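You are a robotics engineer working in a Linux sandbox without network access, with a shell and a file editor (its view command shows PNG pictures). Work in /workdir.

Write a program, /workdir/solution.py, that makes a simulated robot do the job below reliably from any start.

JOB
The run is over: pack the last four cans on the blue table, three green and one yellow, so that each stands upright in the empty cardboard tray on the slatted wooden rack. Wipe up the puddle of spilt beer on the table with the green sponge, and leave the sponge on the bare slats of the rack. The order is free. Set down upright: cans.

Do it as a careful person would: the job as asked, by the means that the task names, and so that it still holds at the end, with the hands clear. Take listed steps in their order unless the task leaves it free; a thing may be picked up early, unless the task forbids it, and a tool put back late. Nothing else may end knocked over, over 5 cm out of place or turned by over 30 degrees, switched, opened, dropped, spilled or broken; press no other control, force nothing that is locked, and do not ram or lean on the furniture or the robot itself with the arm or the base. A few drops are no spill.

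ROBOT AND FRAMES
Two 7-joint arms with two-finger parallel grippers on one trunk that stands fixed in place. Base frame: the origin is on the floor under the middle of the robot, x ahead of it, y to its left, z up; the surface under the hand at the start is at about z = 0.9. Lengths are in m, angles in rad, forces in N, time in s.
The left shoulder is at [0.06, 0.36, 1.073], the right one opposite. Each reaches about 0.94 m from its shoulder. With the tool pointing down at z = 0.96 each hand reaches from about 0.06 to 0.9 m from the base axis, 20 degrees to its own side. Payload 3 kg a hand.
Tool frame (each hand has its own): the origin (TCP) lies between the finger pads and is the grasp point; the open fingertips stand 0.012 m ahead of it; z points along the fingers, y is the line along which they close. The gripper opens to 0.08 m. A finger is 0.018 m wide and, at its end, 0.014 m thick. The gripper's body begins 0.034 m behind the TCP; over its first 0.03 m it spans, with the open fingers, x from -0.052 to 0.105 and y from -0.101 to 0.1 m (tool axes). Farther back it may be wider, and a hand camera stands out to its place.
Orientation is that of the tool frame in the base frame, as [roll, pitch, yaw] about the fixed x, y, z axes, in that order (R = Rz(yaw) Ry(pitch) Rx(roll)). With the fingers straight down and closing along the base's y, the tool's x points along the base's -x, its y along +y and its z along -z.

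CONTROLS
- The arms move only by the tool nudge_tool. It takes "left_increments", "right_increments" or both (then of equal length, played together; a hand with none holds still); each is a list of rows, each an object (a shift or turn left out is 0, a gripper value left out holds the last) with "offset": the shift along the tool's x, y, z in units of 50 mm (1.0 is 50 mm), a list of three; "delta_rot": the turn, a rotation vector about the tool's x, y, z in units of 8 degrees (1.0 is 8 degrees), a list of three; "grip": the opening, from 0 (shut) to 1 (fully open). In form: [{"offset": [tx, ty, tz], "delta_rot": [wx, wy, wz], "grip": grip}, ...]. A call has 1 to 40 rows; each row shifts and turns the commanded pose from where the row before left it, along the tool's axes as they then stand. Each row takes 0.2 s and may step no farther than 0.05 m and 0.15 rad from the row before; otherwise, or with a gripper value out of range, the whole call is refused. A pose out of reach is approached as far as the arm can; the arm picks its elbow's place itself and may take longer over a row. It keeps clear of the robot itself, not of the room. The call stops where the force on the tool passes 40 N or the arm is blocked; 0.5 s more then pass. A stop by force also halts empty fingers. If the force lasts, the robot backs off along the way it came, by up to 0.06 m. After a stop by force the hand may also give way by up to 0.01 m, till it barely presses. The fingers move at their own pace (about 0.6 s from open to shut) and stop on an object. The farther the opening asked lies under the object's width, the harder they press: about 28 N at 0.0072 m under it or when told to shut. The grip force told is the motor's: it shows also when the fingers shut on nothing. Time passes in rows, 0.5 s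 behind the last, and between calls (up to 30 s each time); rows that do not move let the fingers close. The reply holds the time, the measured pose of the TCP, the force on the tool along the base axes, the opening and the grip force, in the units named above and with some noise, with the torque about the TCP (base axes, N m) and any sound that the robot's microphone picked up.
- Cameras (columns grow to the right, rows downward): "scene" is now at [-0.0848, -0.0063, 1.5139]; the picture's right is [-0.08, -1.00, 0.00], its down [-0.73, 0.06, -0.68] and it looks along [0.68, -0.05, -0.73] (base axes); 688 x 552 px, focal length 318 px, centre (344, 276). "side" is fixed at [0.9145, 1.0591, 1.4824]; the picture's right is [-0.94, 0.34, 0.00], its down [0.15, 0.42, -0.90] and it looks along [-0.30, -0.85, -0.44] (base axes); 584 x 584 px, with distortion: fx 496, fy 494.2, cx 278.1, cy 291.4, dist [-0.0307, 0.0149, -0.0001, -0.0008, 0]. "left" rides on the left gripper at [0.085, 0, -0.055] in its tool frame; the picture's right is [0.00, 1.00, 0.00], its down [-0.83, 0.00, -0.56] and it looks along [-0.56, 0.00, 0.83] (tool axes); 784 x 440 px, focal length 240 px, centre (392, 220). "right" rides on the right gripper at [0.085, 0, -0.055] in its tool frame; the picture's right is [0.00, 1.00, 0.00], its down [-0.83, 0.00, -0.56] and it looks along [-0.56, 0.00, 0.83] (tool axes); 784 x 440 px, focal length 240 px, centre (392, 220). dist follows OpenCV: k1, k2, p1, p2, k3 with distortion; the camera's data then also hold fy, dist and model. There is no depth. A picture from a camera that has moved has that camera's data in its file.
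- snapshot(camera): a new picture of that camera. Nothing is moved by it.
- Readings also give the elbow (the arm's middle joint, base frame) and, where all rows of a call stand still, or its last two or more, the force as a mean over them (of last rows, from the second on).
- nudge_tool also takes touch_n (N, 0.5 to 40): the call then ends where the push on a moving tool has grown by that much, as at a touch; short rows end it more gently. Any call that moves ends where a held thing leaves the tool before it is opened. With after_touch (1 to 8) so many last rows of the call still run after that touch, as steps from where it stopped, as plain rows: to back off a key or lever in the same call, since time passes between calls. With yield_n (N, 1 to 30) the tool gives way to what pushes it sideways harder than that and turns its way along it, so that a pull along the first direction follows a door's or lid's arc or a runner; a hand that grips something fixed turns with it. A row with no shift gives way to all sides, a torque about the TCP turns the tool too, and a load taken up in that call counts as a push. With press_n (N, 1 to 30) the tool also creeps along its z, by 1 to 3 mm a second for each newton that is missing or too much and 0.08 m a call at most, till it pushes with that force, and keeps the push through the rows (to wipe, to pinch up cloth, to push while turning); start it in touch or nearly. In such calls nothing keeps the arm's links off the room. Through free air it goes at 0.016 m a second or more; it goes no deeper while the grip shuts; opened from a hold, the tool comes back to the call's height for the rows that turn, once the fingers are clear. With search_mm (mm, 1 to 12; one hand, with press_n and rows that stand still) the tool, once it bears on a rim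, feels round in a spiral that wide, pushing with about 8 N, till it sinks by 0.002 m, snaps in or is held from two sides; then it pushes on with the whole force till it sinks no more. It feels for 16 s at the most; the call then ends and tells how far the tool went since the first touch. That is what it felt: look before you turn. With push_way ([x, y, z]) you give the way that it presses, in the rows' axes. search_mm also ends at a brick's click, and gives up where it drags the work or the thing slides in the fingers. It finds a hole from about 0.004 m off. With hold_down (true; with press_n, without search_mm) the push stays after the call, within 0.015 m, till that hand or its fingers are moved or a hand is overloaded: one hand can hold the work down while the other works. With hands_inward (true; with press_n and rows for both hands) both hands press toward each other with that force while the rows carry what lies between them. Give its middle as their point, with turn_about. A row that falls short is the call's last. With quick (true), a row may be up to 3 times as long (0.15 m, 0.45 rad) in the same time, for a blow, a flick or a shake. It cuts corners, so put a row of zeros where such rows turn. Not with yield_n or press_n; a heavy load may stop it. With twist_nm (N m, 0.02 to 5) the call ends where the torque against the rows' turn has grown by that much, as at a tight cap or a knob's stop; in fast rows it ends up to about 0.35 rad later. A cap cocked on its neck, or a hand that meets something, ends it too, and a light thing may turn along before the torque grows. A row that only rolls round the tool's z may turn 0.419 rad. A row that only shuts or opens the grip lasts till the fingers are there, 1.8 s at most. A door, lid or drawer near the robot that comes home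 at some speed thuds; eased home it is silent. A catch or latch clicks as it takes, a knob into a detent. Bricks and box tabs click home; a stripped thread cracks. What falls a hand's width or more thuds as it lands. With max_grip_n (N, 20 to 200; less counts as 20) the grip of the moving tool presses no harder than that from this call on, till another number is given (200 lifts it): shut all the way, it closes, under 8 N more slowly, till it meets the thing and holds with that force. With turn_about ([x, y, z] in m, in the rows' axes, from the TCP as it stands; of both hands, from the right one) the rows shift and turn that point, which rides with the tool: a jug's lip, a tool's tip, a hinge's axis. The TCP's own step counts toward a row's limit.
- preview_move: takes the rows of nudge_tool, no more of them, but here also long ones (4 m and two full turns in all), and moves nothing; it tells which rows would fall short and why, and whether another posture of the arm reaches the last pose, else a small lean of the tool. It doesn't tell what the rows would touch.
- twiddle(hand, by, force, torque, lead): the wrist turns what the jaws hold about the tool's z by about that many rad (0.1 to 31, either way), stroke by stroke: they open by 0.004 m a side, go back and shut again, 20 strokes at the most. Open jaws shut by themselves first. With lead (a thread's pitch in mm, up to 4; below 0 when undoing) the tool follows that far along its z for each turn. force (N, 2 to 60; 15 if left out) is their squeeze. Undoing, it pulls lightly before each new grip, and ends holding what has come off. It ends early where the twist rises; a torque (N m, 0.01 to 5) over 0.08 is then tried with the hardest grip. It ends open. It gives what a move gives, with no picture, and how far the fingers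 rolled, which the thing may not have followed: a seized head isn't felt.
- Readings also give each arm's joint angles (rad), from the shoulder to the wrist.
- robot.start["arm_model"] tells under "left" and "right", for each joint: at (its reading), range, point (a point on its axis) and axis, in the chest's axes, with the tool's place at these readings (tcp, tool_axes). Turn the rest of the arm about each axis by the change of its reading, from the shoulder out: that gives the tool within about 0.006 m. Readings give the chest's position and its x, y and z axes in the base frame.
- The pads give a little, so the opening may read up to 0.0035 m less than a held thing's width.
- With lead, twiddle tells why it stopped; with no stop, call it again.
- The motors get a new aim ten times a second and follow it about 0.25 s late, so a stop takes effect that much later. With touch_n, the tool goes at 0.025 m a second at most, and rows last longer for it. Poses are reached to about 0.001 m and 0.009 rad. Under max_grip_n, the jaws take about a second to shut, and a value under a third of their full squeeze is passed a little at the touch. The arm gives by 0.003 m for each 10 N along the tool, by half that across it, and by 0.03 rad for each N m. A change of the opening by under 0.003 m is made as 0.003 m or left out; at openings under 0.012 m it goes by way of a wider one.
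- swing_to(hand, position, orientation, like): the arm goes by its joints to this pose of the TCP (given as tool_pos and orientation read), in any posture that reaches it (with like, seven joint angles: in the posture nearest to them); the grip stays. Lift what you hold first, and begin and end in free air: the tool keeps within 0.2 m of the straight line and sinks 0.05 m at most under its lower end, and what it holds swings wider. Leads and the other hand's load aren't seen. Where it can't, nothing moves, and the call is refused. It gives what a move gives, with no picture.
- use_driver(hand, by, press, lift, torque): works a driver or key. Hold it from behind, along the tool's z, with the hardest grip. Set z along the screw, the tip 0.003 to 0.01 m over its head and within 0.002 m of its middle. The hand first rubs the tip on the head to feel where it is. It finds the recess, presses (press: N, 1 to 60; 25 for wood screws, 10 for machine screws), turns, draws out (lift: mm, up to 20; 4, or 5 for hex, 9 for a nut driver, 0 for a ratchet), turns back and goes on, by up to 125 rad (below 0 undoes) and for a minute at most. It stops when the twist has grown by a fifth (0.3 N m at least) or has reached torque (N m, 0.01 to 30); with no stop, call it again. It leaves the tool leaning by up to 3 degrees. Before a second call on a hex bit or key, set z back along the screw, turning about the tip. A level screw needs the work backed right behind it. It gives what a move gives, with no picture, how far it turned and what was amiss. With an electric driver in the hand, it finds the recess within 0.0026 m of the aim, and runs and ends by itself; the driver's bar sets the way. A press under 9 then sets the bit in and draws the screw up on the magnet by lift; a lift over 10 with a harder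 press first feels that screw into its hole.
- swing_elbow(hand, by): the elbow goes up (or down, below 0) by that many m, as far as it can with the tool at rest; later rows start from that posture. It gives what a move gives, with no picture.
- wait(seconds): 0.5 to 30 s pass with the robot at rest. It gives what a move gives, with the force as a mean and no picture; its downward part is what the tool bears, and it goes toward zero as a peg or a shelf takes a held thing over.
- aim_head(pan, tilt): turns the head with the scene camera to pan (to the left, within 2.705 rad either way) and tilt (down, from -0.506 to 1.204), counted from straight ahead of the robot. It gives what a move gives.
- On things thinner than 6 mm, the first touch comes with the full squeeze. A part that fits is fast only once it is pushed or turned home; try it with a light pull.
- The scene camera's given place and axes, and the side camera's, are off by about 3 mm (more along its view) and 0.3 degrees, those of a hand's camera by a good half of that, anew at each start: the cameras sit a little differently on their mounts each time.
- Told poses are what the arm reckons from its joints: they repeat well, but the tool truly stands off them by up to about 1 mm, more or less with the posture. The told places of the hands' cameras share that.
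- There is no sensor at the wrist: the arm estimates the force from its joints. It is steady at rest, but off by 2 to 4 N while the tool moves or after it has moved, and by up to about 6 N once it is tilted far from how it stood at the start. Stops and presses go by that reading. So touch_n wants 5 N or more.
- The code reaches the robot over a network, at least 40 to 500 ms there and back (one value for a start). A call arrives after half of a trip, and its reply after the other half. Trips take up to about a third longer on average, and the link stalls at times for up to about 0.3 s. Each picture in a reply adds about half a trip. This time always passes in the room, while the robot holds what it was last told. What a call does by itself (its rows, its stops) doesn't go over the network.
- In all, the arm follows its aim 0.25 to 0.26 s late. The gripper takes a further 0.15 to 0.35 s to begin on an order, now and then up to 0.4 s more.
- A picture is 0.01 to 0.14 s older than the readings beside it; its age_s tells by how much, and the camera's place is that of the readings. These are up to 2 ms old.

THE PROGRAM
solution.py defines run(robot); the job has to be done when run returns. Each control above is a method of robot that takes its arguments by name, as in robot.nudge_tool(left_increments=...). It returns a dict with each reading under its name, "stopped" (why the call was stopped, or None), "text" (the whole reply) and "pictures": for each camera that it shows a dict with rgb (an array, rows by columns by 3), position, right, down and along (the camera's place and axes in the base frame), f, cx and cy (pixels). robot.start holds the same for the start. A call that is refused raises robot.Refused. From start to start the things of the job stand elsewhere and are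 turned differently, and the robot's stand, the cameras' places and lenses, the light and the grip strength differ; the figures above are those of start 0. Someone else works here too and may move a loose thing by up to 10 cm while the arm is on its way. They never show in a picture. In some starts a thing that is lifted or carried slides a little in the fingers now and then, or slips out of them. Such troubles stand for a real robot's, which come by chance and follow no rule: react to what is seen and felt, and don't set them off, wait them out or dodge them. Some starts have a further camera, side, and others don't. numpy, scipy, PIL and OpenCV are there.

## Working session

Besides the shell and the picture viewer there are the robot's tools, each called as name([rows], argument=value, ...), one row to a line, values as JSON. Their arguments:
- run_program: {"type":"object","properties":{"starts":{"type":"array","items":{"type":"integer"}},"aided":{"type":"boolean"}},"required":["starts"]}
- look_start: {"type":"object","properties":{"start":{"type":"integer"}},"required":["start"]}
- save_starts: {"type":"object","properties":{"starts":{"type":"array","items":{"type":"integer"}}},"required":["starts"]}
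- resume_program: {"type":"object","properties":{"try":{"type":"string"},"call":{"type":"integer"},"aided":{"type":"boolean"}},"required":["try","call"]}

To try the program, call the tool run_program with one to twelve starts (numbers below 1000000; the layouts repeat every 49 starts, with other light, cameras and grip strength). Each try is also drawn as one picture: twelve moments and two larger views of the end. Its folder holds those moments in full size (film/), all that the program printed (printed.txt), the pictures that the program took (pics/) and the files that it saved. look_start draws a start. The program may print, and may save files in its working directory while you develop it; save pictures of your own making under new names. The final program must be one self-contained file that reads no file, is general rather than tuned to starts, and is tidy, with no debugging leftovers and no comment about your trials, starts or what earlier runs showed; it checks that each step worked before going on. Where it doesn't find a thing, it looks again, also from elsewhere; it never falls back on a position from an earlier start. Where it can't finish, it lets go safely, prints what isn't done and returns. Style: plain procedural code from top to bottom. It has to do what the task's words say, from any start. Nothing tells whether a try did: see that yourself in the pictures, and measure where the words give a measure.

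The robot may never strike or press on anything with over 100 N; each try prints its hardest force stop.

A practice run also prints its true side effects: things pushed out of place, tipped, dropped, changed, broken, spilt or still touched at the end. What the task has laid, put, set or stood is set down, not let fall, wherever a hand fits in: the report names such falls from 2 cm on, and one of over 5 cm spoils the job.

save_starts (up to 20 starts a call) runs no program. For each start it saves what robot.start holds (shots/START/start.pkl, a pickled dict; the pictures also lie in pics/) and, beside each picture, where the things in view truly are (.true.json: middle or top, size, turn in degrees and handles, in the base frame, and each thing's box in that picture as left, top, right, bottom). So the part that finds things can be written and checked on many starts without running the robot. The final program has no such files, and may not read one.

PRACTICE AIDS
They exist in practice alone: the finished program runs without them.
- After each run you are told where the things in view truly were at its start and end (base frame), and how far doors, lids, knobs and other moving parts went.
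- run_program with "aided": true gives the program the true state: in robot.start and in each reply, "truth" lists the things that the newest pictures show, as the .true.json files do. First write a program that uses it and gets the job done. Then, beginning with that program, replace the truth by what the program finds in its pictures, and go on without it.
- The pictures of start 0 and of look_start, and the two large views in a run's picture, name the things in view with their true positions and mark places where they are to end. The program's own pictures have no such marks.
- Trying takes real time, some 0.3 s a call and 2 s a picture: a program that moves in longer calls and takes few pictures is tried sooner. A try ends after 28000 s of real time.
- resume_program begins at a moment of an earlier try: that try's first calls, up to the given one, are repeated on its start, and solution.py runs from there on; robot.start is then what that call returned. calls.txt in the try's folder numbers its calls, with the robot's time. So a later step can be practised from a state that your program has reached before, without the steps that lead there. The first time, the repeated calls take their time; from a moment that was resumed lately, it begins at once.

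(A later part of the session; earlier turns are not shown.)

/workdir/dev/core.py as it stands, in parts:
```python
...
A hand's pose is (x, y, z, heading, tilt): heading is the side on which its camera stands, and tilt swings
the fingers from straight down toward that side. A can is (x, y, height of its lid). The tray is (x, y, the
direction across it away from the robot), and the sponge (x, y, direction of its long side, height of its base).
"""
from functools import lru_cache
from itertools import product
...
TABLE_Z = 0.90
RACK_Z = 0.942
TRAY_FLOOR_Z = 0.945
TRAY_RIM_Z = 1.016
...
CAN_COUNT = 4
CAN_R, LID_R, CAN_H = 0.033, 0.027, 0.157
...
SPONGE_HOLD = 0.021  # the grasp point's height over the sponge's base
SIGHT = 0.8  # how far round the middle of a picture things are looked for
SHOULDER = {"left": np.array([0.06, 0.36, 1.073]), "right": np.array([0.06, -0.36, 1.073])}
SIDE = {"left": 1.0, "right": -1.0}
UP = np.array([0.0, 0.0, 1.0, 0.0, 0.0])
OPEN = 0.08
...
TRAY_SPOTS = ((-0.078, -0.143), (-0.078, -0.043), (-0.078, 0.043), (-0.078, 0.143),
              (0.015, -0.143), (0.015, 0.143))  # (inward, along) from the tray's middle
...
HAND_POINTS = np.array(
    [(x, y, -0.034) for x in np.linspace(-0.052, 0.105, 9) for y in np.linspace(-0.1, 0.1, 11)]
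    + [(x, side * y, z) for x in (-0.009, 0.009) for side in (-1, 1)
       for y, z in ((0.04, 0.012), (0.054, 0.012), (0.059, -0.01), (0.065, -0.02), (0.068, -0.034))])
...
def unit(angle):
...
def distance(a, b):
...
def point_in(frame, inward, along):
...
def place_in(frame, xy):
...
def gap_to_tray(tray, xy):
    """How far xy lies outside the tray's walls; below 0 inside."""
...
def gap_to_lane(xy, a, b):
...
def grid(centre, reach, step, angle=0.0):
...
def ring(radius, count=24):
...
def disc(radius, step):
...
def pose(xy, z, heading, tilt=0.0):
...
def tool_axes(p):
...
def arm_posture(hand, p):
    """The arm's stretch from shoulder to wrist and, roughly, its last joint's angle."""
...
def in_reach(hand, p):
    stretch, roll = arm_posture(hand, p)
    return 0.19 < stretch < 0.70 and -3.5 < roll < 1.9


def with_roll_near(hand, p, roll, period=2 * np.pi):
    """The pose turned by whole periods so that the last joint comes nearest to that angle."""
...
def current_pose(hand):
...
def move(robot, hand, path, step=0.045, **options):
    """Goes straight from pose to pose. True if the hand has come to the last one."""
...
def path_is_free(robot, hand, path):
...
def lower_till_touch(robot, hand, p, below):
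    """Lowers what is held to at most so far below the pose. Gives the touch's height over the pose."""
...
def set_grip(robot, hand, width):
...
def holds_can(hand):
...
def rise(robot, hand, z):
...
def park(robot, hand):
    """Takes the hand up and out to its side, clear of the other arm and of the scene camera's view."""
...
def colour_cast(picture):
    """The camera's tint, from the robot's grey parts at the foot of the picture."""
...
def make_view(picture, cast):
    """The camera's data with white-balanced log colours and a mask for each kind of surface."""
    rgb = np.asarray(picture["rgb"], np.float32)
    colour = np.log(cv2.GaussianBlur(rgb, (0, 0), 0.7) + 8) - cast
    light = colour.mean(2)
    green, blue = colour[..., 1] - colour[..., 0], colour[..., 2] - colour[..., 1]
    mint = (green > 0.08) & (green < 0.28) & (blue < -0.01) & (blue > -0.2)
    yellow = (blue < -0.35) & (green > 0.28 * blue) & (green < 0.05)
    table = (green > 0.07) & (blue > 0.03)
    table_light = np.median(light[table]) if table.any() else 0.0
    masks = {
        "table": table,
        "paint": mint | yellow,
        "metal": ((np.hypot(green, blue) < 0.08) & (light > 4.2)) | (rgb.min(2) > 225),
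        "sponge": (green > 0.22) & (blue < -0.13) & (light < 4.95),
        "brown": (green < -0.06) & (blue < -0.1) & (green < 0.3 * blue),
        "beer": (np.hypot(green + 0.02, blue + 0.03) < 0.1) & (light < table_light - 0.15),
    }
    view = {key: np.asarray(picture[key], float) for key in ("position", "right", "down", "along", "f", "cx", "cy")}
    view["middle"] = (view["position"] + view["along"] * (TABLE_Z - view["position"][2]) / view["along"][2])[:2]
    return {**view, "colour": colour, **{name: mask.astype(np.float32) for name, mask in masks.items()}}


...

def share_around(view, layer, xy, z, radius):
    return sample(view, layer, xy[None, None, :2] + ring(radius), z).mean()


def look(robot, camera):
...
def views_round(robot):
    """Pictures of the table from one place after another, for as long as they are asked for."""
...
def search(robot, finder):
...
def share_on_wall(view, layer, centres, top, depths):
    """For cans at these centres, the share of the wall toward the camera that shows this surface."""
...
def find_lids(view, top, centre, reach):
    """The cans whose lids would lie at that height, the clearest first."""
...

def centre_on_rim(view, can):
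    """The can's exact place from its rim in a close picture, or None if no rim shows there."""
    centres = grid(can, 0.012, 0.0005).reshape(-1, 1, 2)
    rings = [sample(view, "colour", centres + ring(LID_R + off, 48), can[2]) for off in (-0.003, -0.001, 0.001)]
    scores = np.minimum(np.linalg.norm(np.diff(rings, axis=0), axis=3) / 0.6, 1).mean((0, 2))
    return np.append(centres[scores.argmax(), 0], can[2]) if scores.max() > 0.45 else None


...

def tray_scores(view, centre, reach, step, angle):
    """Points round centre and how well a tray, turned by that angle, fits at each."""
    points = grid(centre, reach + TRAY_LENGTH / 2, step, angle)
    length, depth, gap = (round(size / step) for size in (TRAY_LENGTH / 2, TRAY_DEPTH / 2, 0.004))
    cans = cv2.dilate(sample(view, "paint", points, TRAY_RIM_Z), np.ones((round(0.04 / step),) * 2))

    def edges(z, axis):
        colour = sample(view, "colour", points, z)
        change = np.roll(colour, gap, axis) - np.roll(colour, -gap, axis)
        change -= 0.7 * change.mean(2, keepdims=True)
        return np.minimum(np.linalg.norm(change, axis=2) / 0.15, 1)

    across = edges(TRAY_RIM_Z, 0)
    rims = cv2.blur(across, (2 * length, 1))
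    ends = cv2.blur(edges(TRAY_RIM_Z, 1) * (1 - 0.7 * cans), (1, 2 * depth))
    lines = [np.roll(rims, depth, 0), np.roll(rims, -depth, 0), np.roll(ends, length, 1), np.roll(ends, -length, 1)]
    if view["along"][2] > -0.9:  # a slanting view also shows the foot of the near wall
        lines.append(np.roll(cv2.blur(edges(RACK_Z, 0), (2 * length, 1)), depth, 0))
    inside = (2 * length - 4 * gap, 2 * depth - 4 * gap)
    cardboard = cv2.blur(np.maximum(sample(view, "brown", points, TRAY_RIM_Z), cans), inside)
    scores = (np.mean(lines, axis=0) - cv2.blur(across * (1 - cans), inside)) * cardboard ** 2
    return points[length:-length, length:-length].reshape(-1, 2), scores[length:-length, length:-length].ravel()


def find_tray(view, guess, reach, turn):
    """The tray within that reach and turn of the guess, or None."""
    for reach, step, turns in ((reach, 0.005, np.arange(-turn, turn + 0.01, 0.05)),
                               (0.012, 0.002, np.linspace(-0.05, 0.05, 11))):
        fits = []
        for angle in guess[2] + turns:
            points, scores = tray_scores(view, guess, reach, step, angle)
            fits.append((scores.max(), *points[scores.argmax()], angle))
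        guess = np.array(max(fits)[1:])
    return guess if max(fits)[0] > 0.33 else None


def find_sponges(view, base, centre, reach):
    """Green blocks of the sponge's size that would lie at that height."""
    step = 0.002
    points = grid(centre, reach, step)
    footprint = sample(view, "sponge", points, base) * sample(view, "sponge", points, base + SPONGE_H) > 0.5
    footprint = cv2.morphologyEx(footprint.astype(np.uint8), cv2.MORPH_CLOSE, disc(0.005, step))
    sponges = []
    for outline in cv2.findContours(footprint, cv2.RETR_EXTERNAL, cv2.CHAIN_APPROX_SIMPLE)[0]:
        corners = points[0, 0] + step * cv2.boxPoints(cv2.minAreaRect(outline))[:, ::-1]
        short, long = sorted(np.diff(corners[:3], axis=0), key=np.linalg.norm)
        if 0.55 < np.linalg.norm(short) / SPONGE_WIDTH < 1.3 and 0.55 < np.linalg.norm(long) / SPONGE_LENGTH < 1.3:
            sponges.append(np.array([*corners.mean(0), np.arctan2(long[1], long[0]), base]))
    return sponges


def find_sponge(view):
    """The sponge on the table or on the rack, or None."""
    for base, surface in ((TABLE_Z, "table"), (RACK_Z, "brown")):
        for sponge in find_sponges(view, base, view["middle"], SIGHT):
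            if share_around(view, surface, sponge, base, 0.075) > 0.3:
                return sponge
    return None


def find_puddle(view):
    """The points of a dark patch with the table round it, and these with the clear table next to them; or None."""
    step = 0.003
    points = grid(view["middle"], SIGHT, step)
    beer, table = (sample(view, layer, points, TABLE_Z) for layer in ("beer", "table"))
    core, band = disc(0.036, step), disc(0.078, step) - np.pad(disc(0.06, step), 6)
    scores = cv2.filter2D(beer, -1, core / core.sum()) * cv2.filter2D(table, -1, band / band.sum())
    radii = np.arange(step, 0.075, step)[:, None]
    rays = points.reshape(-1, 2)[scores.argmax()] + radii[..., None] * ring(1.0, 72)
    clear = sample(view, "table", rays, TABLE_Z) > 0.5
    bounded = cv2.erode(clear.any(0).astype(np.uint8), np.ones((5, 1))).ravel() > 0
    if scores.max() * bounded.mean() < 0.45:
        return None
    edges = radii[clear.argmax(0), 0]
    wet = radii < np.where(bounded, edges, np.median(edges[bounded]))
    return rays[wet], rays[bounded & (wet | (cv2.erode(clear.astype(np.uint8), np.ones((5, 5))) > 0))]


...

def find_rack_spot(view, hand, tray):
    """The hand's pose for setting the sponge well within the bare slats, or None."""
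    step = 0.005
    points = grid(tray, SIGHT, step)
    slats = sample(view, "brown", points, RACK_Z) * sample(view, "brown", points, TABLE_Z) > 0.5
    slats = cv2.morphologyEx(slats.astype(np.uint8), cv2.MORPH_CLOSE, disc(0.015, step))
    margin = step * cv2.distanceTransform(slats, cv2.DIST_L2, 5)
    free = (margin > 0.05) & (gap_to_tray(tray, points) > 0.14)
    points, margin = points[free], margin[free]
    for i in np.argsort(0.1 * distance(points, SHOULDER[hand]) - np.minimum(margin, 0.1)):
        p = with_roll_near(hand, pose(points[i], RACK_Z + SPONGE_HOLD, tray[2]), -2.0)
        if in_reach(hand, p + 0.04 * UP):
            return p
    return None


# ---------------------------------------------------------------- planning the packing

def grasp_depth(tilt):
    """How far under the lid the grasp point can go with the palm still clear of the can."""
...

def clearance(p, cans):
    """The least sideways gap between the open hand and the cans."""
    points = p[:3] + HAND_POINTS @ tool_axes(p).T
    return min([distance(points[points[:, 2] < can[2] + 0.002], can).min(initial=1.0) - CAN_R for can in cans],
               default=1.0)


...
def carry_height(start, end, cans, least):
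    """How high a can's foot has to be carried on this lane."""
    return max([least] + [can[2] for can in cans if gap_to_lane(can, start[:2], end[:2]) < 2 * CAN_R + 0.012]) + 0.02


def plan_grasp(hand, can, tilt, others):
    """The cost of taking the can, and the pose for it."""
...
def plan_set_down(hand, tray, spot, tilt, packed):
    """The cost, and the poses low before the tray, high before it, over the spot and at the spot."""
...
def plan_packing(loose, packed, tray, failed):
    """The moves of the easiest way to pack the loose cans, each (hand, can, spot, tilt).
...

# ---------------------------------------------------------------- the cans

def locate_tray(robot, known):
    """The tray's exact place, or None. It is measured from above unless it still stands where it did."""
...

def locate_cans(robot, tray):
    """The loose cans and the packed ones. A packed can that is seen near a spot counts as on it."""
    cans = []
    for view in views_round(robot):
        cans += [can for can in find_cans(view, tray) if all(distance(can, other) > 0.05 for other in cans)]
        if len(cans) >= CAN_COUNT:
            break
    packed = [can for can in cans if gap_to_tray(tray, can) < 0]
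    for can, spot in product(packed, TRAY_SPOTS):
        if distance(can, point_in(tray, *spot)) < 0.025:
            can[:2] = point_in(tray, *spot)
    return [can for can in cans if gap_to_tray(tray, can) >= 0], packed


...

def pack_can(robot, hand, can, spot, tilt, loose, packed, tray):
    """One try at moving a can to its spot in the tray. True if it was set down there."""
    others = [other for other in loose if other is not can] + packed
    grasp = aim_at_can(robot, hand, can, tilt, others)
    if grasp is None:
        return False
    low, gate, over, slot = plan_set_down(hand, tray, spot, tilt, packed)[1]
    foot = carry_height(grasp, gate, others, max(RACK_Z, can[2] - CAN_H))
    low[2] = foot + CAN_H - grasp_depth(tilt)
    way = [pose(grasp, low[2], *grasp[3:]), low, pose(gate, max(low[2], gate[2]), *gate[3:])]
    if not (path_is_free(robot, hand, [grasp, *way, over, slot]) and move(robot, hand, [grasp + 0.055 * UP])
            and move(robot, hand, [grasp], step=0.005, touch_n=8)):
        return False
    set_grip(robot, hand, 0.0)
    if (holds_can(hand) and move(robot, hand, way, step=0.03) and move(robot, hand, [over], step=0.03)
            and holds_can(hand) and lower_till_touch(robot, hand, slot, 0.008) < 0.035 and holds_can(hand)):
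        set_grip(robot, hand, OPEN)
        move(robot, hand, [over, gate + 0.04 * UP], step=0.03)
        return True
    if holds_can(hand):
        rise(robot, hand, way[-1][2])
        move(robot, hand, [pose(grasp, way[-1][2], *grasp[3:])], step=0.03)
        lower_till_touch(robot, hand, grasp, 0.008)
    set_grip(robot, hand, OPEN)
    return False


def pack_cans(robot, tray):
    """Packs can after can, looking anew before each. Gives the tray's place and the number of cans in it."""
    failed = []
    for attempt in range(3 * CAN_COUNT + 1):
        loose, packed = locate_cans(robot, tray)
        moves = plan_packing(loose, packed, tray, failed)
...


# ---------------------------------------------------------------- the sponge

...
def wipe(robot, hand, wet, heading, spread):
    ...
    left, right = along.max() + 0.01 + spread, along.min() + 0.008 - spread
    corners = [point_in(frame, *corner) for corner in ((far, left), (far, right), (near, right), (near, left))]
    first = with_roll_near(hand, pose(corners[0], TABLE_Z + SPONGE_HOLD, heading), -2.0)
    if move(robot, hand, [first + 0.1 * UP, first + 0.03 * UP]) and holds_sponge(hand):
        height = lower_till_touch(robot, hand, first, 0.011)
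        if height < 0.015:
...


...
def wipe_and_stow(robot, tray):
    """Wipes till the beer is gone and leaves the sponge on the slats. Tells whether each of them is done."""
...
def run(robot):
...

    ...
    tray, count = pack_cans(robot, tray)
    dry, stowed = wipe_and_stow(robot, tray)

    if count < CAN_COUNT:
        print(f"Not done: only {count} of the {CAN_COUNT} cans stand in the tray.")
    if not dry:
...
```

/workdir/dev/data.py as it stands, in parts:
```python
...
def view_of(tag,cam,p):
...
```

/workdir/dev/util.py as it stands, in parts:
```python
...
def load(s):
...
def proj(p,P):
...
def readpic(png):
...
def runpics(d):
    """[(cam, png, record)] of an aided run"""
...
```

View /workdir/dev/a.png

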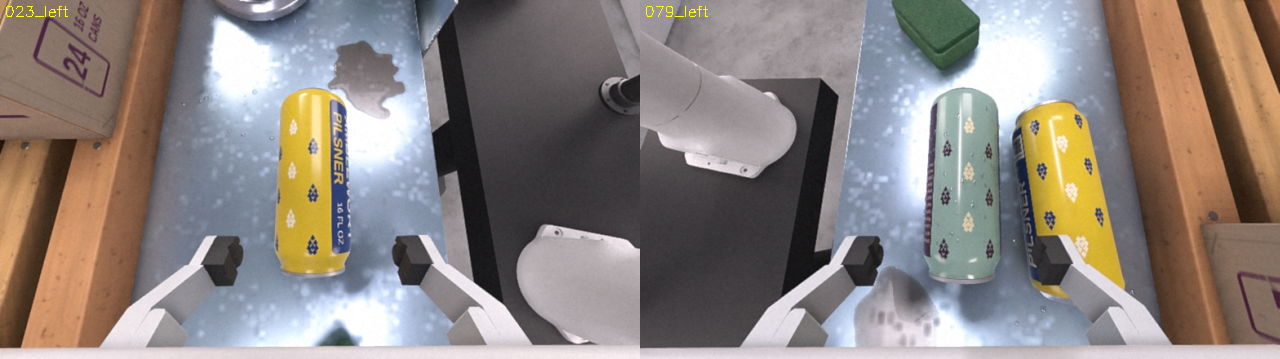

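```bash
cd /workdir/dev; cat > ed.py <<'E'
s=open('/workdir/dev/core.py').read()
def rep(a,b):
    global s
    assert s.count(a)==1,(a,s.count(a))
    s=s.replace(a,b)
def between(a,b,new):
    global s
    assert s.count(a)==1,(a,s.count(a))
    i=s.index(a); j=s.index(b,i); s=s[:i]+new+s[j:]
def save(): open('/workdir/dev/core.py','w').write(s)
E
python - <<'E'
from ed import *
rep('''the fingers from straight down toward that side. A can is (x, y, height of its lid). The tray is (x, y, the
direction across it away from the robot), and the sponge (x, y, direction of its long side, height of its base).
''','''the fingers from straight down toward that side. A standing can is (x, y, height of its lid). The tray is
(x, y, direction across it away from the robot). The sponge and a fallen can are (x, y, direction of the long
side, height of the surface under them).
''')
rep("return 0.19 < stretch < 0.70","return 0.2 < stretch < 0.70")
rep('''    green, blue = colour[..., 1]''','''    green, blue = colour[..., 1]''')
rep('''    table = (green > 0.07) & (blue > 0.03)
''','''    label = (blue > 0.3) | ((green < -0.1) & (blue > 0.08))
    table = (green > 0.07) & (blue > 0.03)
''')
rep('''        "paint": mint | yellow,
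''','''        "paint": mint | yellow,
        "print": mint | yellow | label,
''')
between('''    view["middle"] = (view''','''def share_around''','''    view["middle"] = seen_at(view, view["position"] + view["along"], TABLE_Z)[:2]
    return {**view, "colour": colour, **{name: mask.astype(np.float32) for name, mask in masks.items()}}


def seen_at(view, point, z):
    """Where the line of sight through the point meets that height."""
    camera = view["position"]
    return camera + (point - camera) * (z - camera[2]) / (point[2] - camera[2])


def pixels(view, xy, z):
    ray = np.concatenate([xy, np.broadcast_to(z, xy.shape[:-1])[..., None]], -1) - view["position"]
    scale = view["f"] / np.maximum(ray @ view["along"], 1e-3)
    return np.stack([view["cx"] - 0.5 + scale * (ray @ view["right"]),
                     view["cy"] - 0.5 + scale * (ray @ view["down"])], -1).astype(np.float32)


def sample(view, layer, xy, z):
    """The layer's values where the points xy (rows x columns x 2) at height z show."""
    return cv2.remap(view[layer], pixels(view, xy, z), None, cv2.INTER_LINEAR)


''')
between("def centre_on_rim(view","def tray_scores",'''def fit_rim(view, can):
    """How clearly a rim shows near that can in a close picture, and the can's exact place."""
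    centres = grid(can, 0.012, 0.0005).reshape(-1, 1, 2)
    rings = [sample(view, "colour", centres + ring(LID_R + off, 48), can[2]) for off in (-0.003, -0.001, 0.001)]
    scores = np.minimum(np.linalg.norm(np.diff(rings, axis=0), axis=3) / 0.6, 1).mean((0, 2))
    return scores.max(), np.append(centres[scores.argmax(), 0], can[2])


def find_can_near(view, can):
    """The can that stands about there in a close picture, on the table or on something higher; or None."""
    fits = [fit_rim(view, lid) for base in (TABLE_Z, SCALE_Z, TRAY_FLOOR_Z)
            for lid in find_lids(view, base + CAN_H, can, 0.1) if distance(lid, can) < 0.03 + abs(lid[2] - can[2])]
    score, exact = max(fits, key=lambda fit: fit[0], default=(0.0, None))
    return exact if score > 0.45 else None


def is_on_rack(view, tray, xy):
    return gap_to_tray(tray, xy) < 0 or share_around(view, "brown", xy, RACK_Z, 0.06) > 0.4


def find_cans(view, tray):
    """The standing cans in the tray, on the rack and on the table."""
    cans = []
    for lid in find_lids(view, TABLE_Z + CAN_H, view["middle"], SIGHT):
        paint, grey = (share_on_wall(view, layer, lid[None, :2], lid[2], np.linspace(0.03, 0.08, 6))[0]
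                       for layer in ("paint", "metal"))
        if paint > 0.05 + 0.2 * grey:
            raised = seen_at(view, lid, TRAY_FLOOR_Z + CAN_H)
            cans.append(raised if is_on_rack(view, tray, raised) else lid)
    return cans


def best_fit(view, scorer, guess, stages):
    """The best score and its (x, y, angle), narrowed down by stages of (reach, step, turn, count of angles)."""
    for reach, step, turn, count in stages:
        fits = []
        for angle in guess[2] + np.linspace(-turn, turn, count):
            points, scores = scorer(view, guess, reach, step, angle)
            fits.append((scores.max(), *points[scores.argmax()], angle))
        guess = np.array(max(fits)[1:])
    return max(fits)[0], guess


def fallen_scores(view, centre, reach, step, angle, base):
    """Points round centre and how well a can, lying in that direction on that height, fits at each."""
    points = grid(centre, reach + CAN_H / 2, step, angle)

    def share(layer, height, width):
        box = [2 * round(size / 2 / step) + 1 for size in (width, CAN_H - 0.012)]
        return cv2.blur(sample(view, layer, points, base + height), box, borderType=cv2.BORDER_CONSTANT)

    body = share("print", 0.01, 0.044) + share("print", CAN_R, 0.064) + share("print", 0.056, 0.044)
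    scores = body / 3 * np.minimum(share("paint", CAN_R, 0.064) / 0.2, 1)
    return points.reshape(-1, 2), scores.ravel()


def find_fallen(view, standing, tray, centre, reach):
    """A can that lies within that reach of centre, or None."""
    view = {**view, "print": view["print"].copy()}
    for can in standing:
        rings = [pixels(view, can[:2] + ring(CAN_R + 0.005), z) for z in (can[2] - CAN_H, can[2])]
        cv2.fillConvexPoly(view["print"], cv2.convexHull(np.vstack(rings).astype(np.int32)), 0)
    stages = (reach, 0.006, 1.5, 16), (0.02, 0.002, 0.2, 17)
    for base in (RACK_Z, TABLE_Z):
        score, can = best_fit(view, partial(fallen_scores, base=base), np.append(centre[:2], 0.0), stages)
        if score > 0.55 and (base == TABLE_Z or is_on_rack(view, tray, can)):
            return np.append(can, base)
    return None


def end_detail(view, can):
    """How much fine detail shows on the end that a fallen can points with: a lid has a tab, a foot is smooth."""
    face = grid(np.zeros(2), 0.014, 0.001)
    light = sample(view, "colour", point_in(can, CAN_H / 2 - 0.003, face[..., :1]), can[3] + CAN_R + face[..., 1])
    return np.std(light.mean(2) - cv2.GaussianBlur(light.mean(2), (0, 0), 2.5))


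''')
between("def find_tray(view","def find_sponges",'''def find_tray(view, guess, reach, turn):
    """The tray within that reach and turn of the guess, or None."""
    stages = (reach, 0.005, turn, 2 * round(turn / 0.05) + 1), (0.012, 0.002, 0.05, 11)
    score, tray = best_fit(view, tray_scores, guess, stages)
    return tray if score > 0.33 else None


''')
between("def find_sponge(view)","def find_puddle",'''def find_sponge(view):
    """The sponge on the table or on the rack, or None."""
    fits = [(share_around(view, surface, sponge, base, 0.075), sponge)
            for base, surface in ((TABLE_Z, "table"), (RACK_Z, "brown"))
            for sponge in find_sponges(view, base, view["middle"], SIGHT)]
    share, sponge = max(fits, key=lambda fit: fit[0], default=(0.0, None))
    return sponge if share > 0.3 else None


''')
between("def find_rack_spot(view","# ---------------------------------------------------------------- planning",'''def margins(free, step):
    """How far each point of a grid lies inside the free ones, small gaps aside."""
    closed = cv2.morphologyEx(free.astype(np.uint8), cv2.MORPH_CLOSE, disc(0.015, step))
    return step * cv2.distanceTransform(closed, cv2.DIST_L2, 5)


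def find_rack_spot(view, hand, tray):
    """The hand's pose for setting the sponge well within the bare slats, or None."""
    points = grid(tray, SIGHT, 0.005)
    margin = margins(sample(view, "brown", points, RACK_Z) * sample(view, "brown", points, TABLE_Z) > 0.5, 0.005)
    free = (margin > 0.07) & (gap_to_tray(tray, points) > 0.14)
    points, margin = points[free], margin[free]
    for i in np.argsort(0.1 * distance(points, SHOULDER[hand]) - np.minimum(margin, 0.1)):
        p = with_roll_near(hand, pose(points[i], RACK_Z + SPONGE_HOLD, tray[2]), -2.0)
        if in_reach(hand, p + 0.04 * UP):
            return p
    return None


def find_clear_place(view, fallen, carrier):
    """A hand, and a clear place on the table to which the carrier can take the can for it to tip up; or None."""
    points = grid(view["middle"], SIGHT, 0.01)
    own = (distance(points, fallen) < 0.15) * sample(view, "print", points, TABLE_Z)
    margin = margins(sample(view, "table", points, TABLE_Z) + own > 0.5, 0.01)
    points, margin = points[margin > 0.11], margin[margin > 0.11]
    for i, hand in product(np.argsort(0.1 * distance(points, fallen) - np.minimum(margin, 0.15)), SIDE):
        way = points[i] - SHOULDER[hand][:2]
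        direction = np.arctan2(way[1], way[0]) + 1.35 * SIDE[hand]
        place = np.array([*(points[i] - 0.025 * unit(direction)), direction, TABLE_Z])
        if all(in_reach(hand, p) for p in tipping_path(hand, place)) and in_reach(carrier, grasp_across(carrier, place)):
            return hand, place
    return None


''')
rep("RACK_Z = 0.942\n","SCALE_Z = 0.934\nRACK_Z = 0.942\n")
rep("from functools import lru_cache","from functools import lru_cache, partial")
rep('''def clearance(p, cans):
    """The least sideways gap between the open hand and the cans."""
    points = p[:3] + HAND_POINTS @ tool_axes(p).T
    return min([distance(points[points[:, 2] < can[2] + 0.002], can).min(initial=1.0) - CAN_R for can in cans],
               default=1.0)''','''def hand_below(p, z):
    """The open hand's outermost points that lie under that height."""
    points = p[:3] + HAND_POINTS @ tool_axes(p).T
    return points[points[:, 2] < z + 0.002]


def clearance(p, cans):
    """The least sideways gap between the open hand and the cans."""
    return min([distance(hand_below(p, can[2]), can).min(initial=1.0) - CAN_R for can in cans], default=1.0)''')
rep('''    return max([least] + [can[2] for can in cans if gap_to_lane(can, start[:2], end[:2]) < 2 * CAN_R + 0.012]) + 0.02
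''','''    in_the_way = [can[2] for can in cans
                  if gap_to_lane(can, start[:2], end[:2]) < min(2 * CAN_R + 0.012, distance(can, start) - 0.002)]
    return max([least] + in_the_way) + 0.02
''')
rep('''# ---------------------------------------------------------------- the cans
''','''def grasp_across(hand, fallen, roll=-0.8):
    """The pose for taking a fallen can by its middle."""
    return with_roll_near(hand, pose(fallen, fallen[3] + CAN_R + 0.004, fallen[2]), roll, np.pi)


def tipping_path(hand, fallen):
    """The poses that tip a fallen can, held by its neck, up over the foot that it points with."""
    edge, hold = point_in(fallen, CAN_H / 2, 0.0), CAN_H - 0.024
    path = []
    for slope in np.linspace(0, np.pi / 2, 13):
        back, up = Rotation.from_euler("z", slope).apply([hold, CAN_R + 0.003, 0])[:2]
        path.append(pose(edge - back * unit(fallen[2]), fallen[3] + up + 0.001, fallen[2], 0.7 - slope))
    turns = with_roll_near(hand, path[6], -0.8) - path[6]
    return [p + turns for p in path]


# ---------------------------------------------------------------- the cans
''')
between("def locate_cans(robot","def pack_can(robot",'''def locate_cans(robot, tray, missed):
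    """The loose standing cans, the packed ones and a fallen one or None.

    What a close look has twice shown to be no can is left out. A packed can near a spot counts as on it.
    """
    cans, fallen = [], None
    for view in views_round(robot):
        cans += [can for can in find_cans(view, tray) if all(distance(can, other) > 0.05 for other in cans)
                 and sum(distance(can, other) < 0.03 for other in missed) < 2]
        if len(cans) < CAN_COUNT and fallen is None:
            fallen = find_fallen(view, cans, tray, view["middle"], SIGHT)
        if len(cans) + (fallen is not None) >= CAN_COUNT:
            break
    packed = [can for can in cans if gap_to_tray(tray, can) < 0]
    for can, spot in product(packed, TRAY_SPOTS):
        if distance(can, point_in(tray, *spot)) < 0.025:
            can[:2] = point_in(tray, *spot)
    return [can for can in cans if gap_to_tray(tray, can) >= 0], packed, fallen


def aim_at_can(robot, hand, can, tilt, others):
    """Brings the hand down over the can, looking twice. Gives the pose for taking it, or None if it isn't there."""
    grasp, = plan_grasp(hand, can, tilt, others)[1]
    for height in (0.13, 0.06):
        can = find_can_near(look(robot, hand), can) if move(robot, hand, [grasp + height * UP]) else None
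        if can is None:
            return None
        grasp = pose(can, can[2] - grasp_depth(tilt), *grasp[3:])
    return grasp


''')
between("def pack_can(robot","    way = [pose(grasp",'''def pack_can(robot, hand, grasp, path, others):
    """Takes the can under the hand and sets it down in the tray by that path. True if it was."""
    low, gate, over, slot = path
    hold = CAN_H - grasp_depth(grasp[4])
    least = RACK_Z if len(others) == CAN_COUNT - 1 else TABLE_Z + 2 * CAN_R  # one may have fallen over
    low[2] = hold + carry_height(grasp, gate, others, max(least, grasp[2] - hold))
''')
between("def pack_cans(robot","# ---------------------------------------------------------------- the sponge",'''def aim_at_fallen(robot, hand, fallen, packed, tray):
    """Brings the hand high over a fallen can and looks. Gives its exact place, or None if it isn't there."""
    rise(robot, hand, 1.15)
    move(robot, hand, [pose(fallen, 1.15, grasp_across(hand, fallen, -1.8)[3])])
    return find_fallen(look(robot, hand), packed, tray, fallen, 0.12)


def shift_fallen(robot, hand, fallen, place, packed, tray):
    """Lays a fallen can on the place, turned to point as that does if the wrist allows. True if it was laid there."""
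    inside = gap_to_tray(tray, fallen) < 0

    def fits(p):
        walls = gap_to_tray(tray, hand_below(p, TRAY_RIM_Z - 0.005))
        return in_reach(hand, p) and clearance(p, packed) > 0.003 and np.all((walls < 0) == inside)

    def laid(p):
        return with_roll_near(hand, pose(place, grasp_across(hand, place)[2], place[2] + p[3] - fallen[2]), -0.8)

    grasps = [p for p in (grasp_across(hand, fallen, roll) for roll in (-2.4, 0.75)) if fits(p)]
    if not grasps:
        return False
    grasp = min(grasps, key=lambda p: max(abs(arm_posture(hand, q)[1] + 0.8) for q in (p, laid(p))))
    end = laid(grasp) if in_reach(hand, laid(grasp)) else grasp_across(hand, place)
    move(robot, hand, [pose(grasp, 1.15, grasp[3])])
    move(robot, hand, [grasp + 0.07 * UP], step=0.02, touch_n=8)
    move(robot, hand, [grasp], step=0.005, touch_n=8)
    if 0.006 < current_pose(hand)[2] - grasp[2] < 0.025:
        # A finger stands on something next to the can, so the open hand first rolls it toward free room.
        aside = 0.025 * np.sign(place_in(fallen, place)[1]) * np.append(unit(fallen[2] + np.pi / 2), [0, 0, 0])
        move(robot, hand, [current_pose(hand) + 0.004 * UP, current_pose(hand) + 0.004 * UP + aside], step=0.004)
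        grasp = grasp + aside
        move(robot, hand, [grasp], step=0.005, touch_n=8)
    if current_pose(hand)[2] - grasp[2] > 0.008:
        return False
    set_grip(robot, hand, 0.0)
    z = (TRAY_FLOOR_Z + CAN_H if inside else RACK_Z) + 0.06
    way = [pose(grasp, z, grasp[3]), pose(end, z, grasp[3]), pose(end, z, end[3]), end + 0.04 * UP]
    arrived = holds_can(hand) and move(robot, hand, way, step=0.03)
    if holds_can(hand):
        lower_till_touch(robot, hand, pose(current_pose(hand), end[2], current_pose(hand)[3]), 0.008)
    set_grip(robot, hand, OPEN)
    return arrived


def tip_up(robot, hand, fallen):
    """Takes a fallen can by its neck and tips it up over its foot."""
    path = tipping_path(hand, fallen)
    if (path_is_free(robot, hand, [path[0] + 0.12 * UP] + path)
            and move(robot, hand, [path[0] + 0.12 * UP, path[0] + 0.06 * UP])):
        move(robot, hand, [path[0]], step=0.005, touch_n=8)
        if current_pose(hand)[2] - path[0][2] < 0.005:
            set_grip(robot, hand, 0.0)
            if holds_can(hand) and move(robot, hand, path, step=0.015):
                move(robot, hand, [path[-1] - 0.008 * UP], step=0.0025, touch_n=5)
            set_grip(robot, hand, OPEN)


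def stand_up(robot, fallen, packed, tray):
    """Lays a fallen can on a clear part of the table, turns its foot outward and tips it up."""
    carrier = min(SIDE, key=lambda name: distance(SHOULDER[name], fallen) - 0.25 * SIDE[name] * 0)
    found = search(robot, lambda view: find_clear_place(view, fallen, carrier))
    if found is None:
        return
    hand, place = found
    fallen = aim_at_fallen(robot, carrier, fallen, packed, tray)
    shifted = fallen is not None and shift_fallen(robot, carrier, fallen, place, packed, tray)
    if carrier != hand or not shifted:
        park(robot, carrier)
    last_detail = SMOOTH
    for _ in range(3 * shifted):
        fallen = aim_at_fallen(robot, hand, place, packed, tray)
        if fallen is None or distance(fallen, place) > 0.05:
            break
        fallen[2] = grasp_across(hand, fallen, -1.8)[3]
        move(robot, hand, [pose(point_in(fallen, 0.06, 0.0), TABLE_Z + 0.1, fallen[2])])
        detail = end_detail(look(robot, hand), fallen)
        if detail < last_detail:
            tip_up(robot, hand, fallen)
            break
        last_detail = max(detail, last_detail)
        shift_fallen(robot, hand, fallen + [0, 0, np.pi, 0], place, packed, tray)
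    park(robot, hand)


def pack_cans(robot, tray):
    """Packs can after can, looking anew before each. Gives the tray's place and the number of cans in it."""
    failed, missed = [], []
    for tries_left in range(3 * CAN_COUNT, -1, -1):
        loose, packed, fallen = locate_cans(robot, tray, missed)
        moves = plan_packing(loose, packed, tray, failed)
        if len(packed) >= CAN_COUNT or not tries_left or (not moves and fallen is None):
            return tray, len(packed)
        if moves:
            hand, can, spot, tilt = moves[0]
            others = [other for other in loose if other is not can] + packed
            grasp = aim_at_can(robot, hand, can, tilt, others)
            if grasp is None:
                missed.append(can)
            if grasp is None or not pack_can(robot, hand, grasp, plan_set_down(hand, tray, spot, tilt, packed)[1], others):
                failed.append(moves[0])
            park(robot, hand)
        else:
            stand_up(robot, fallen, packed, tray)
        seen = locate_tray(robot, tray)
        tray = tray if seen is None else seen


''')
rep('''    corners = [point_in(frame, *corner) for corner in ((far, left), (far, right), (near, right), (near, left))]
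''','''    corners = [point_in(frame, *corner) for corner in ((far, left), (far, right), (near, right), (near, left))]
    shoulder = SHOULDER[hand][:2]
    corners = [shoulder + (corner - shoulder) * max(1.0, NEAREST / distance(corner, shoulder)) for corner in corners]
''')
rep("SIDE = {","NEAREST = 0.285  # how near to its shoulder a hand that points down can come on the table\nSMOOTH = 0.02  # the most detail that a can's foot shows\nSIDE = {")
rep('''    dry, stowed = wipe_and_stow(robot, tray)
''','''    dry, stowed = wipe_and_stow(robot, tray)
    if count < CAN_COUNT:
        tray, count = pack_cans(robot, tray)
''')
save()
E
cat > ev_fall.py <<'E'
from data import *
from core import *
import core,sys,time
for d in ('011_start1','009_start85','009_start51'):
    s=int(d.split('start')[-1]); _,tr=load(s%49); tray=np.append(tr['tray'],tr['tray_ang'])
    for cam,f,r in runpics('/workdir/runs/'+d):
        ly=[t for t in r['truth'] if t['name'].endswith(' can') and t.get('tilt',0)>60]
        if not ly: continue
        if d!='011_start1' and int(f.split('/')[-1][:3])%3: continue
        v=view_of(d,cam,readpic(f)); cans=find_cans(v,tray); t0=time.time()
        got=find_fallen(v,cans,tray,v['middle'],SIGHT); t1=time.time()-t0
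        sc=best_fit(v,partial(fallen_scores,base=0.9),np.append(ly[0]['centre'][:2],0),((0.03,.004,1.5,31),))[0]
        ex=''
        if r.get('tag')=='end':
            P=np.array(ly[0]['centre']); h=np.arctan2(*(v['position'][:2]-P[:2])[::-1]); ex=round(float(end_detail(v,np.array([*P[:2],np.pi/2*np.sign(h),0.9]))),4)
        print(f[14:],r.get('tag',''),len(cans),None if got is None else np.round(got,3),[(t['centre'][:2],t.get('yaw')) for t in ly],round(float(sc),2),f'{t1:.1f}s',ex)
E
python ev_fall.py
```

```text
011_start1/pics/023_left.png lean 0 [0.49  0.224 1.625 0.9  ] [([0.484, 0.22], 0.0)] 0.79 0.4s 
011_start1/pics/026_left.png mid 0 [ 0.487  0.219 -1.575  0.9  ] [([0.484, 0.22], 0.0)] 0.73 0.4s 
011_start1/pics/028_left.png end 0 [ 0.487  0.195 -1.575  0.9  ] [([0.484, 0.22], 0.0)] 0.73 0.3s 0.0506
011_start1/pics/031_left.png mid 0 [0.491 0.226 1.575 0.9  ] [([0.484, 0.22], 0.0)] 0.72 0.4s 
011_start1/pics/033_left.png end 0 [ 0.488  0.277 -1.525  0.9  ] [([0.484, 0.22], 0.0)] 0.71 0.3s 0.0186
011_start1/pics/037_scene.png  4 None [([0.484, 0.22], 0.0)] 0.5 0.4s 
011_start1/pics/047_left.png stood 0 [ 0.486  0.235 -1.55   0.9  ] [([0.48, 0.204], 0.0)] 0.68 0.4s 
011_start1/pics/079_left.png lean 0 [0.483 0.218 1.575 0.9  ] [([0.483, 0.22], -1.0), ([0.567, 0.206], 4.0)] 0.84 0.3s 
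011_start1/pics/082_left.png mid 0 [ 0.575  0.207 -1.525  0.9  ] [([0.483, 0.22], -1.0), ([0.567, 0.206], 4.0)] 0.8 0.3s 
011_start1/pics/084_left.png end 0 [ 0.486  0.266 -1.525  0.9  ] [([0.483, 0.22], -1.0), ([0.567, 0.206], 4.0)] 0.81 0.4s 0.044
011_start1/pics/086_left.png mid 0 [ 0.484  0.214 -1.55   0.9  ] [([0.483, 0.22], -1.0), ([0.567, 0.206], 4.0)] 0.8 0.3s 
011_start1/pics/089_left.png end 0 [0.484 0.186 1.575 0.9  ] [([0.483, 0.22], -1.0), ([0.567, 0.206], 4.0)] 0.74 0.3s 0.0213
011_start1/pics/092_scene.png  2 [ 0.538  0.254 -0.45   0.9  ] [([0.483, 0.22], -1.0), ([0.567, 0.206], 4.0)] 0.78 0.4s 
011_start1/pics/102_left.png stood 1 [ 0.503  0.241 -0.325  0.9  ] [([0.567, 0.209], 5.0)] 0.81 0.3s 
009_start85/pics/084_scene.png  3 None [([0.431, 0.408], 59.0)] 0.46 0.3s 
009_start85/pics/087_left.png  3 [ 0.43  0.41 -0.55  0.9 ] [([0.431, 0.408], 59.0)] 0.86 0.4s 
009_start85/pics/090_scene.png  3 None [([0.431, 0.408], 59.0)] 0.45 0.4s 
009_start85/pics/093_left.png  0 [ 0.434  0.409 -0.5    0.9  ] [([0.431, 0.408], 59.0)] 0.73 0.3s 
009_start85/pics/096_scene.png  3 None [([0.431, 0.408], 59.0)] 0.45 0.3s 
009_start85/pics/105_left.png  3 None [([0.431, 0.408], 59.0)] 0.68 0.3s 
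009_start85/pics/111_scene.png  3 None [([0.431, 0.408], 59.0)] 0.45 0.3s 
009_start85/pics/114_left.png  0 [ 0.67   0.501 -0.15   0.942] [([0.431, 0.408], 59.0)] 0.79 0.2s 
009_start85/pics/117_scene.png  3 None [([0.431, 0.408], 59.0)] 0.45 0.4s 
009_start85/pics/126_left.png  3 None [([0.431, 0.408], 59.0)] 0.69 0.3s 
009_start85/pics/132_scene.png  3 None [([0.431, 0.408], 59.0)] 0.44 0.3s 
009_start85/pics/135_left.png  0 [ 0.652  0.482 -0.525  0.942] [([0.431, 0.408], 59.0)] 0.78 0.2s 
009_start85/pics/138_scene.png  3 None [([0.431, 0.408], 59.0)] 0.45 0.4s 
009_start85/pics/147_left.png  4 None [([0.431, 0.408], 59.0)] 0.69 0.4s 
009_start85/pics/150_scene.png  3 None [([0.431, 0.408], 59.0)] 0.46 0.4s 
009_start85/pics/156_scene.png  3 None [([0.431, 0.408], 59.0)] 0.45 0.3s 
009_start85/pics/162_scene.png  3 None [([0.431, 0.408], 59.0)] 0.45 0.4s 
009_start85/pics/183_scene.png  0 None [([0.431, 0.408], 59.0)] 0.0 0.4s 
009_start85/pics/207_right.png  0 [ 0.718  0.614 -1.5    0.942] [([0.431, 0.408], 59.0)] 0.46 0.2s 
009_start85/pics/222_right.png  0 None [([0.431, 0.408], 59.0)] 0.49 0.4s 
009_start51/pics/081_scene.png  3 None [([0.355, 0.334], 147.0)] 0.51 0.4s 
009_start51/pics/099_right.png  0 [ 0.76  -0.103  0.7    0.942] [([0.355, 0.334], 147.0)] 0.59 0.2s 
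009_start51/pics/102_scene.png  3 None [([0.355, 0.334], 147.0)] 0.51 0.4s 
009_start51/pics/126_scene.png  3 None [([0.353, 0.334], 150.0)] 0.51 0.4s 
```

```bash
cd /workdir/dev; cat > m2.py <<'E'
import sys
from data import *
from core import *
import util
ims=[]
for f in sys.argv[1:]:
    f='/workdir/runs/'+f; p=readpic(f); cam=f[:-4].split('_')[-1]; v=make_view(p,colour_cast(readpic(os.path.dirname(f)+f'/000_{cam}.png')))
    r=[x for x in runpics(os.path.dirname(os.path.dirname(f))) if x[1]==f][0][2]
    ly=[t for t in r['truth'] if t['name'].endswith(' can') and t.get('tilt',0)>60][0]
    u,w=proj(p,ly['centre']).astype(int); h=60 if cam=='scene' else 150
    b=np.zeros_like(p['rgb']); b[v['metal']>0]=(200,200,200); b[v['table']>0]=(60,90,180); b[v['print']>0]=(255,0,0); b[v['paint']>0]=(255,0,255)
    for x in (p['rgb'],b):
        x=cv2.copyMakeBorder(x,h,h,h,h,cv2.BORDER_CONSTANT)[w:w+2*h,u:u+2*h]; ims.append(cv2.resize(x,(240,240),interpolation=cv2.INTER_NEAREST))
util.grid(ims,6,'a.png')
E
python m2.py 011_start1/pics/037_scene.png 011_start1/pics/092_scene.png 009_start85/pics/084_scene.png 009_start51/pics/081_scene.png 011_start1/pics/026_left.png 011_start1/pics/033_left.png 011_start1/pics/086_left.png 009_start85/pics/105_left.png 009_start85/pics/093_left.png
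```

```text
(no output)
```

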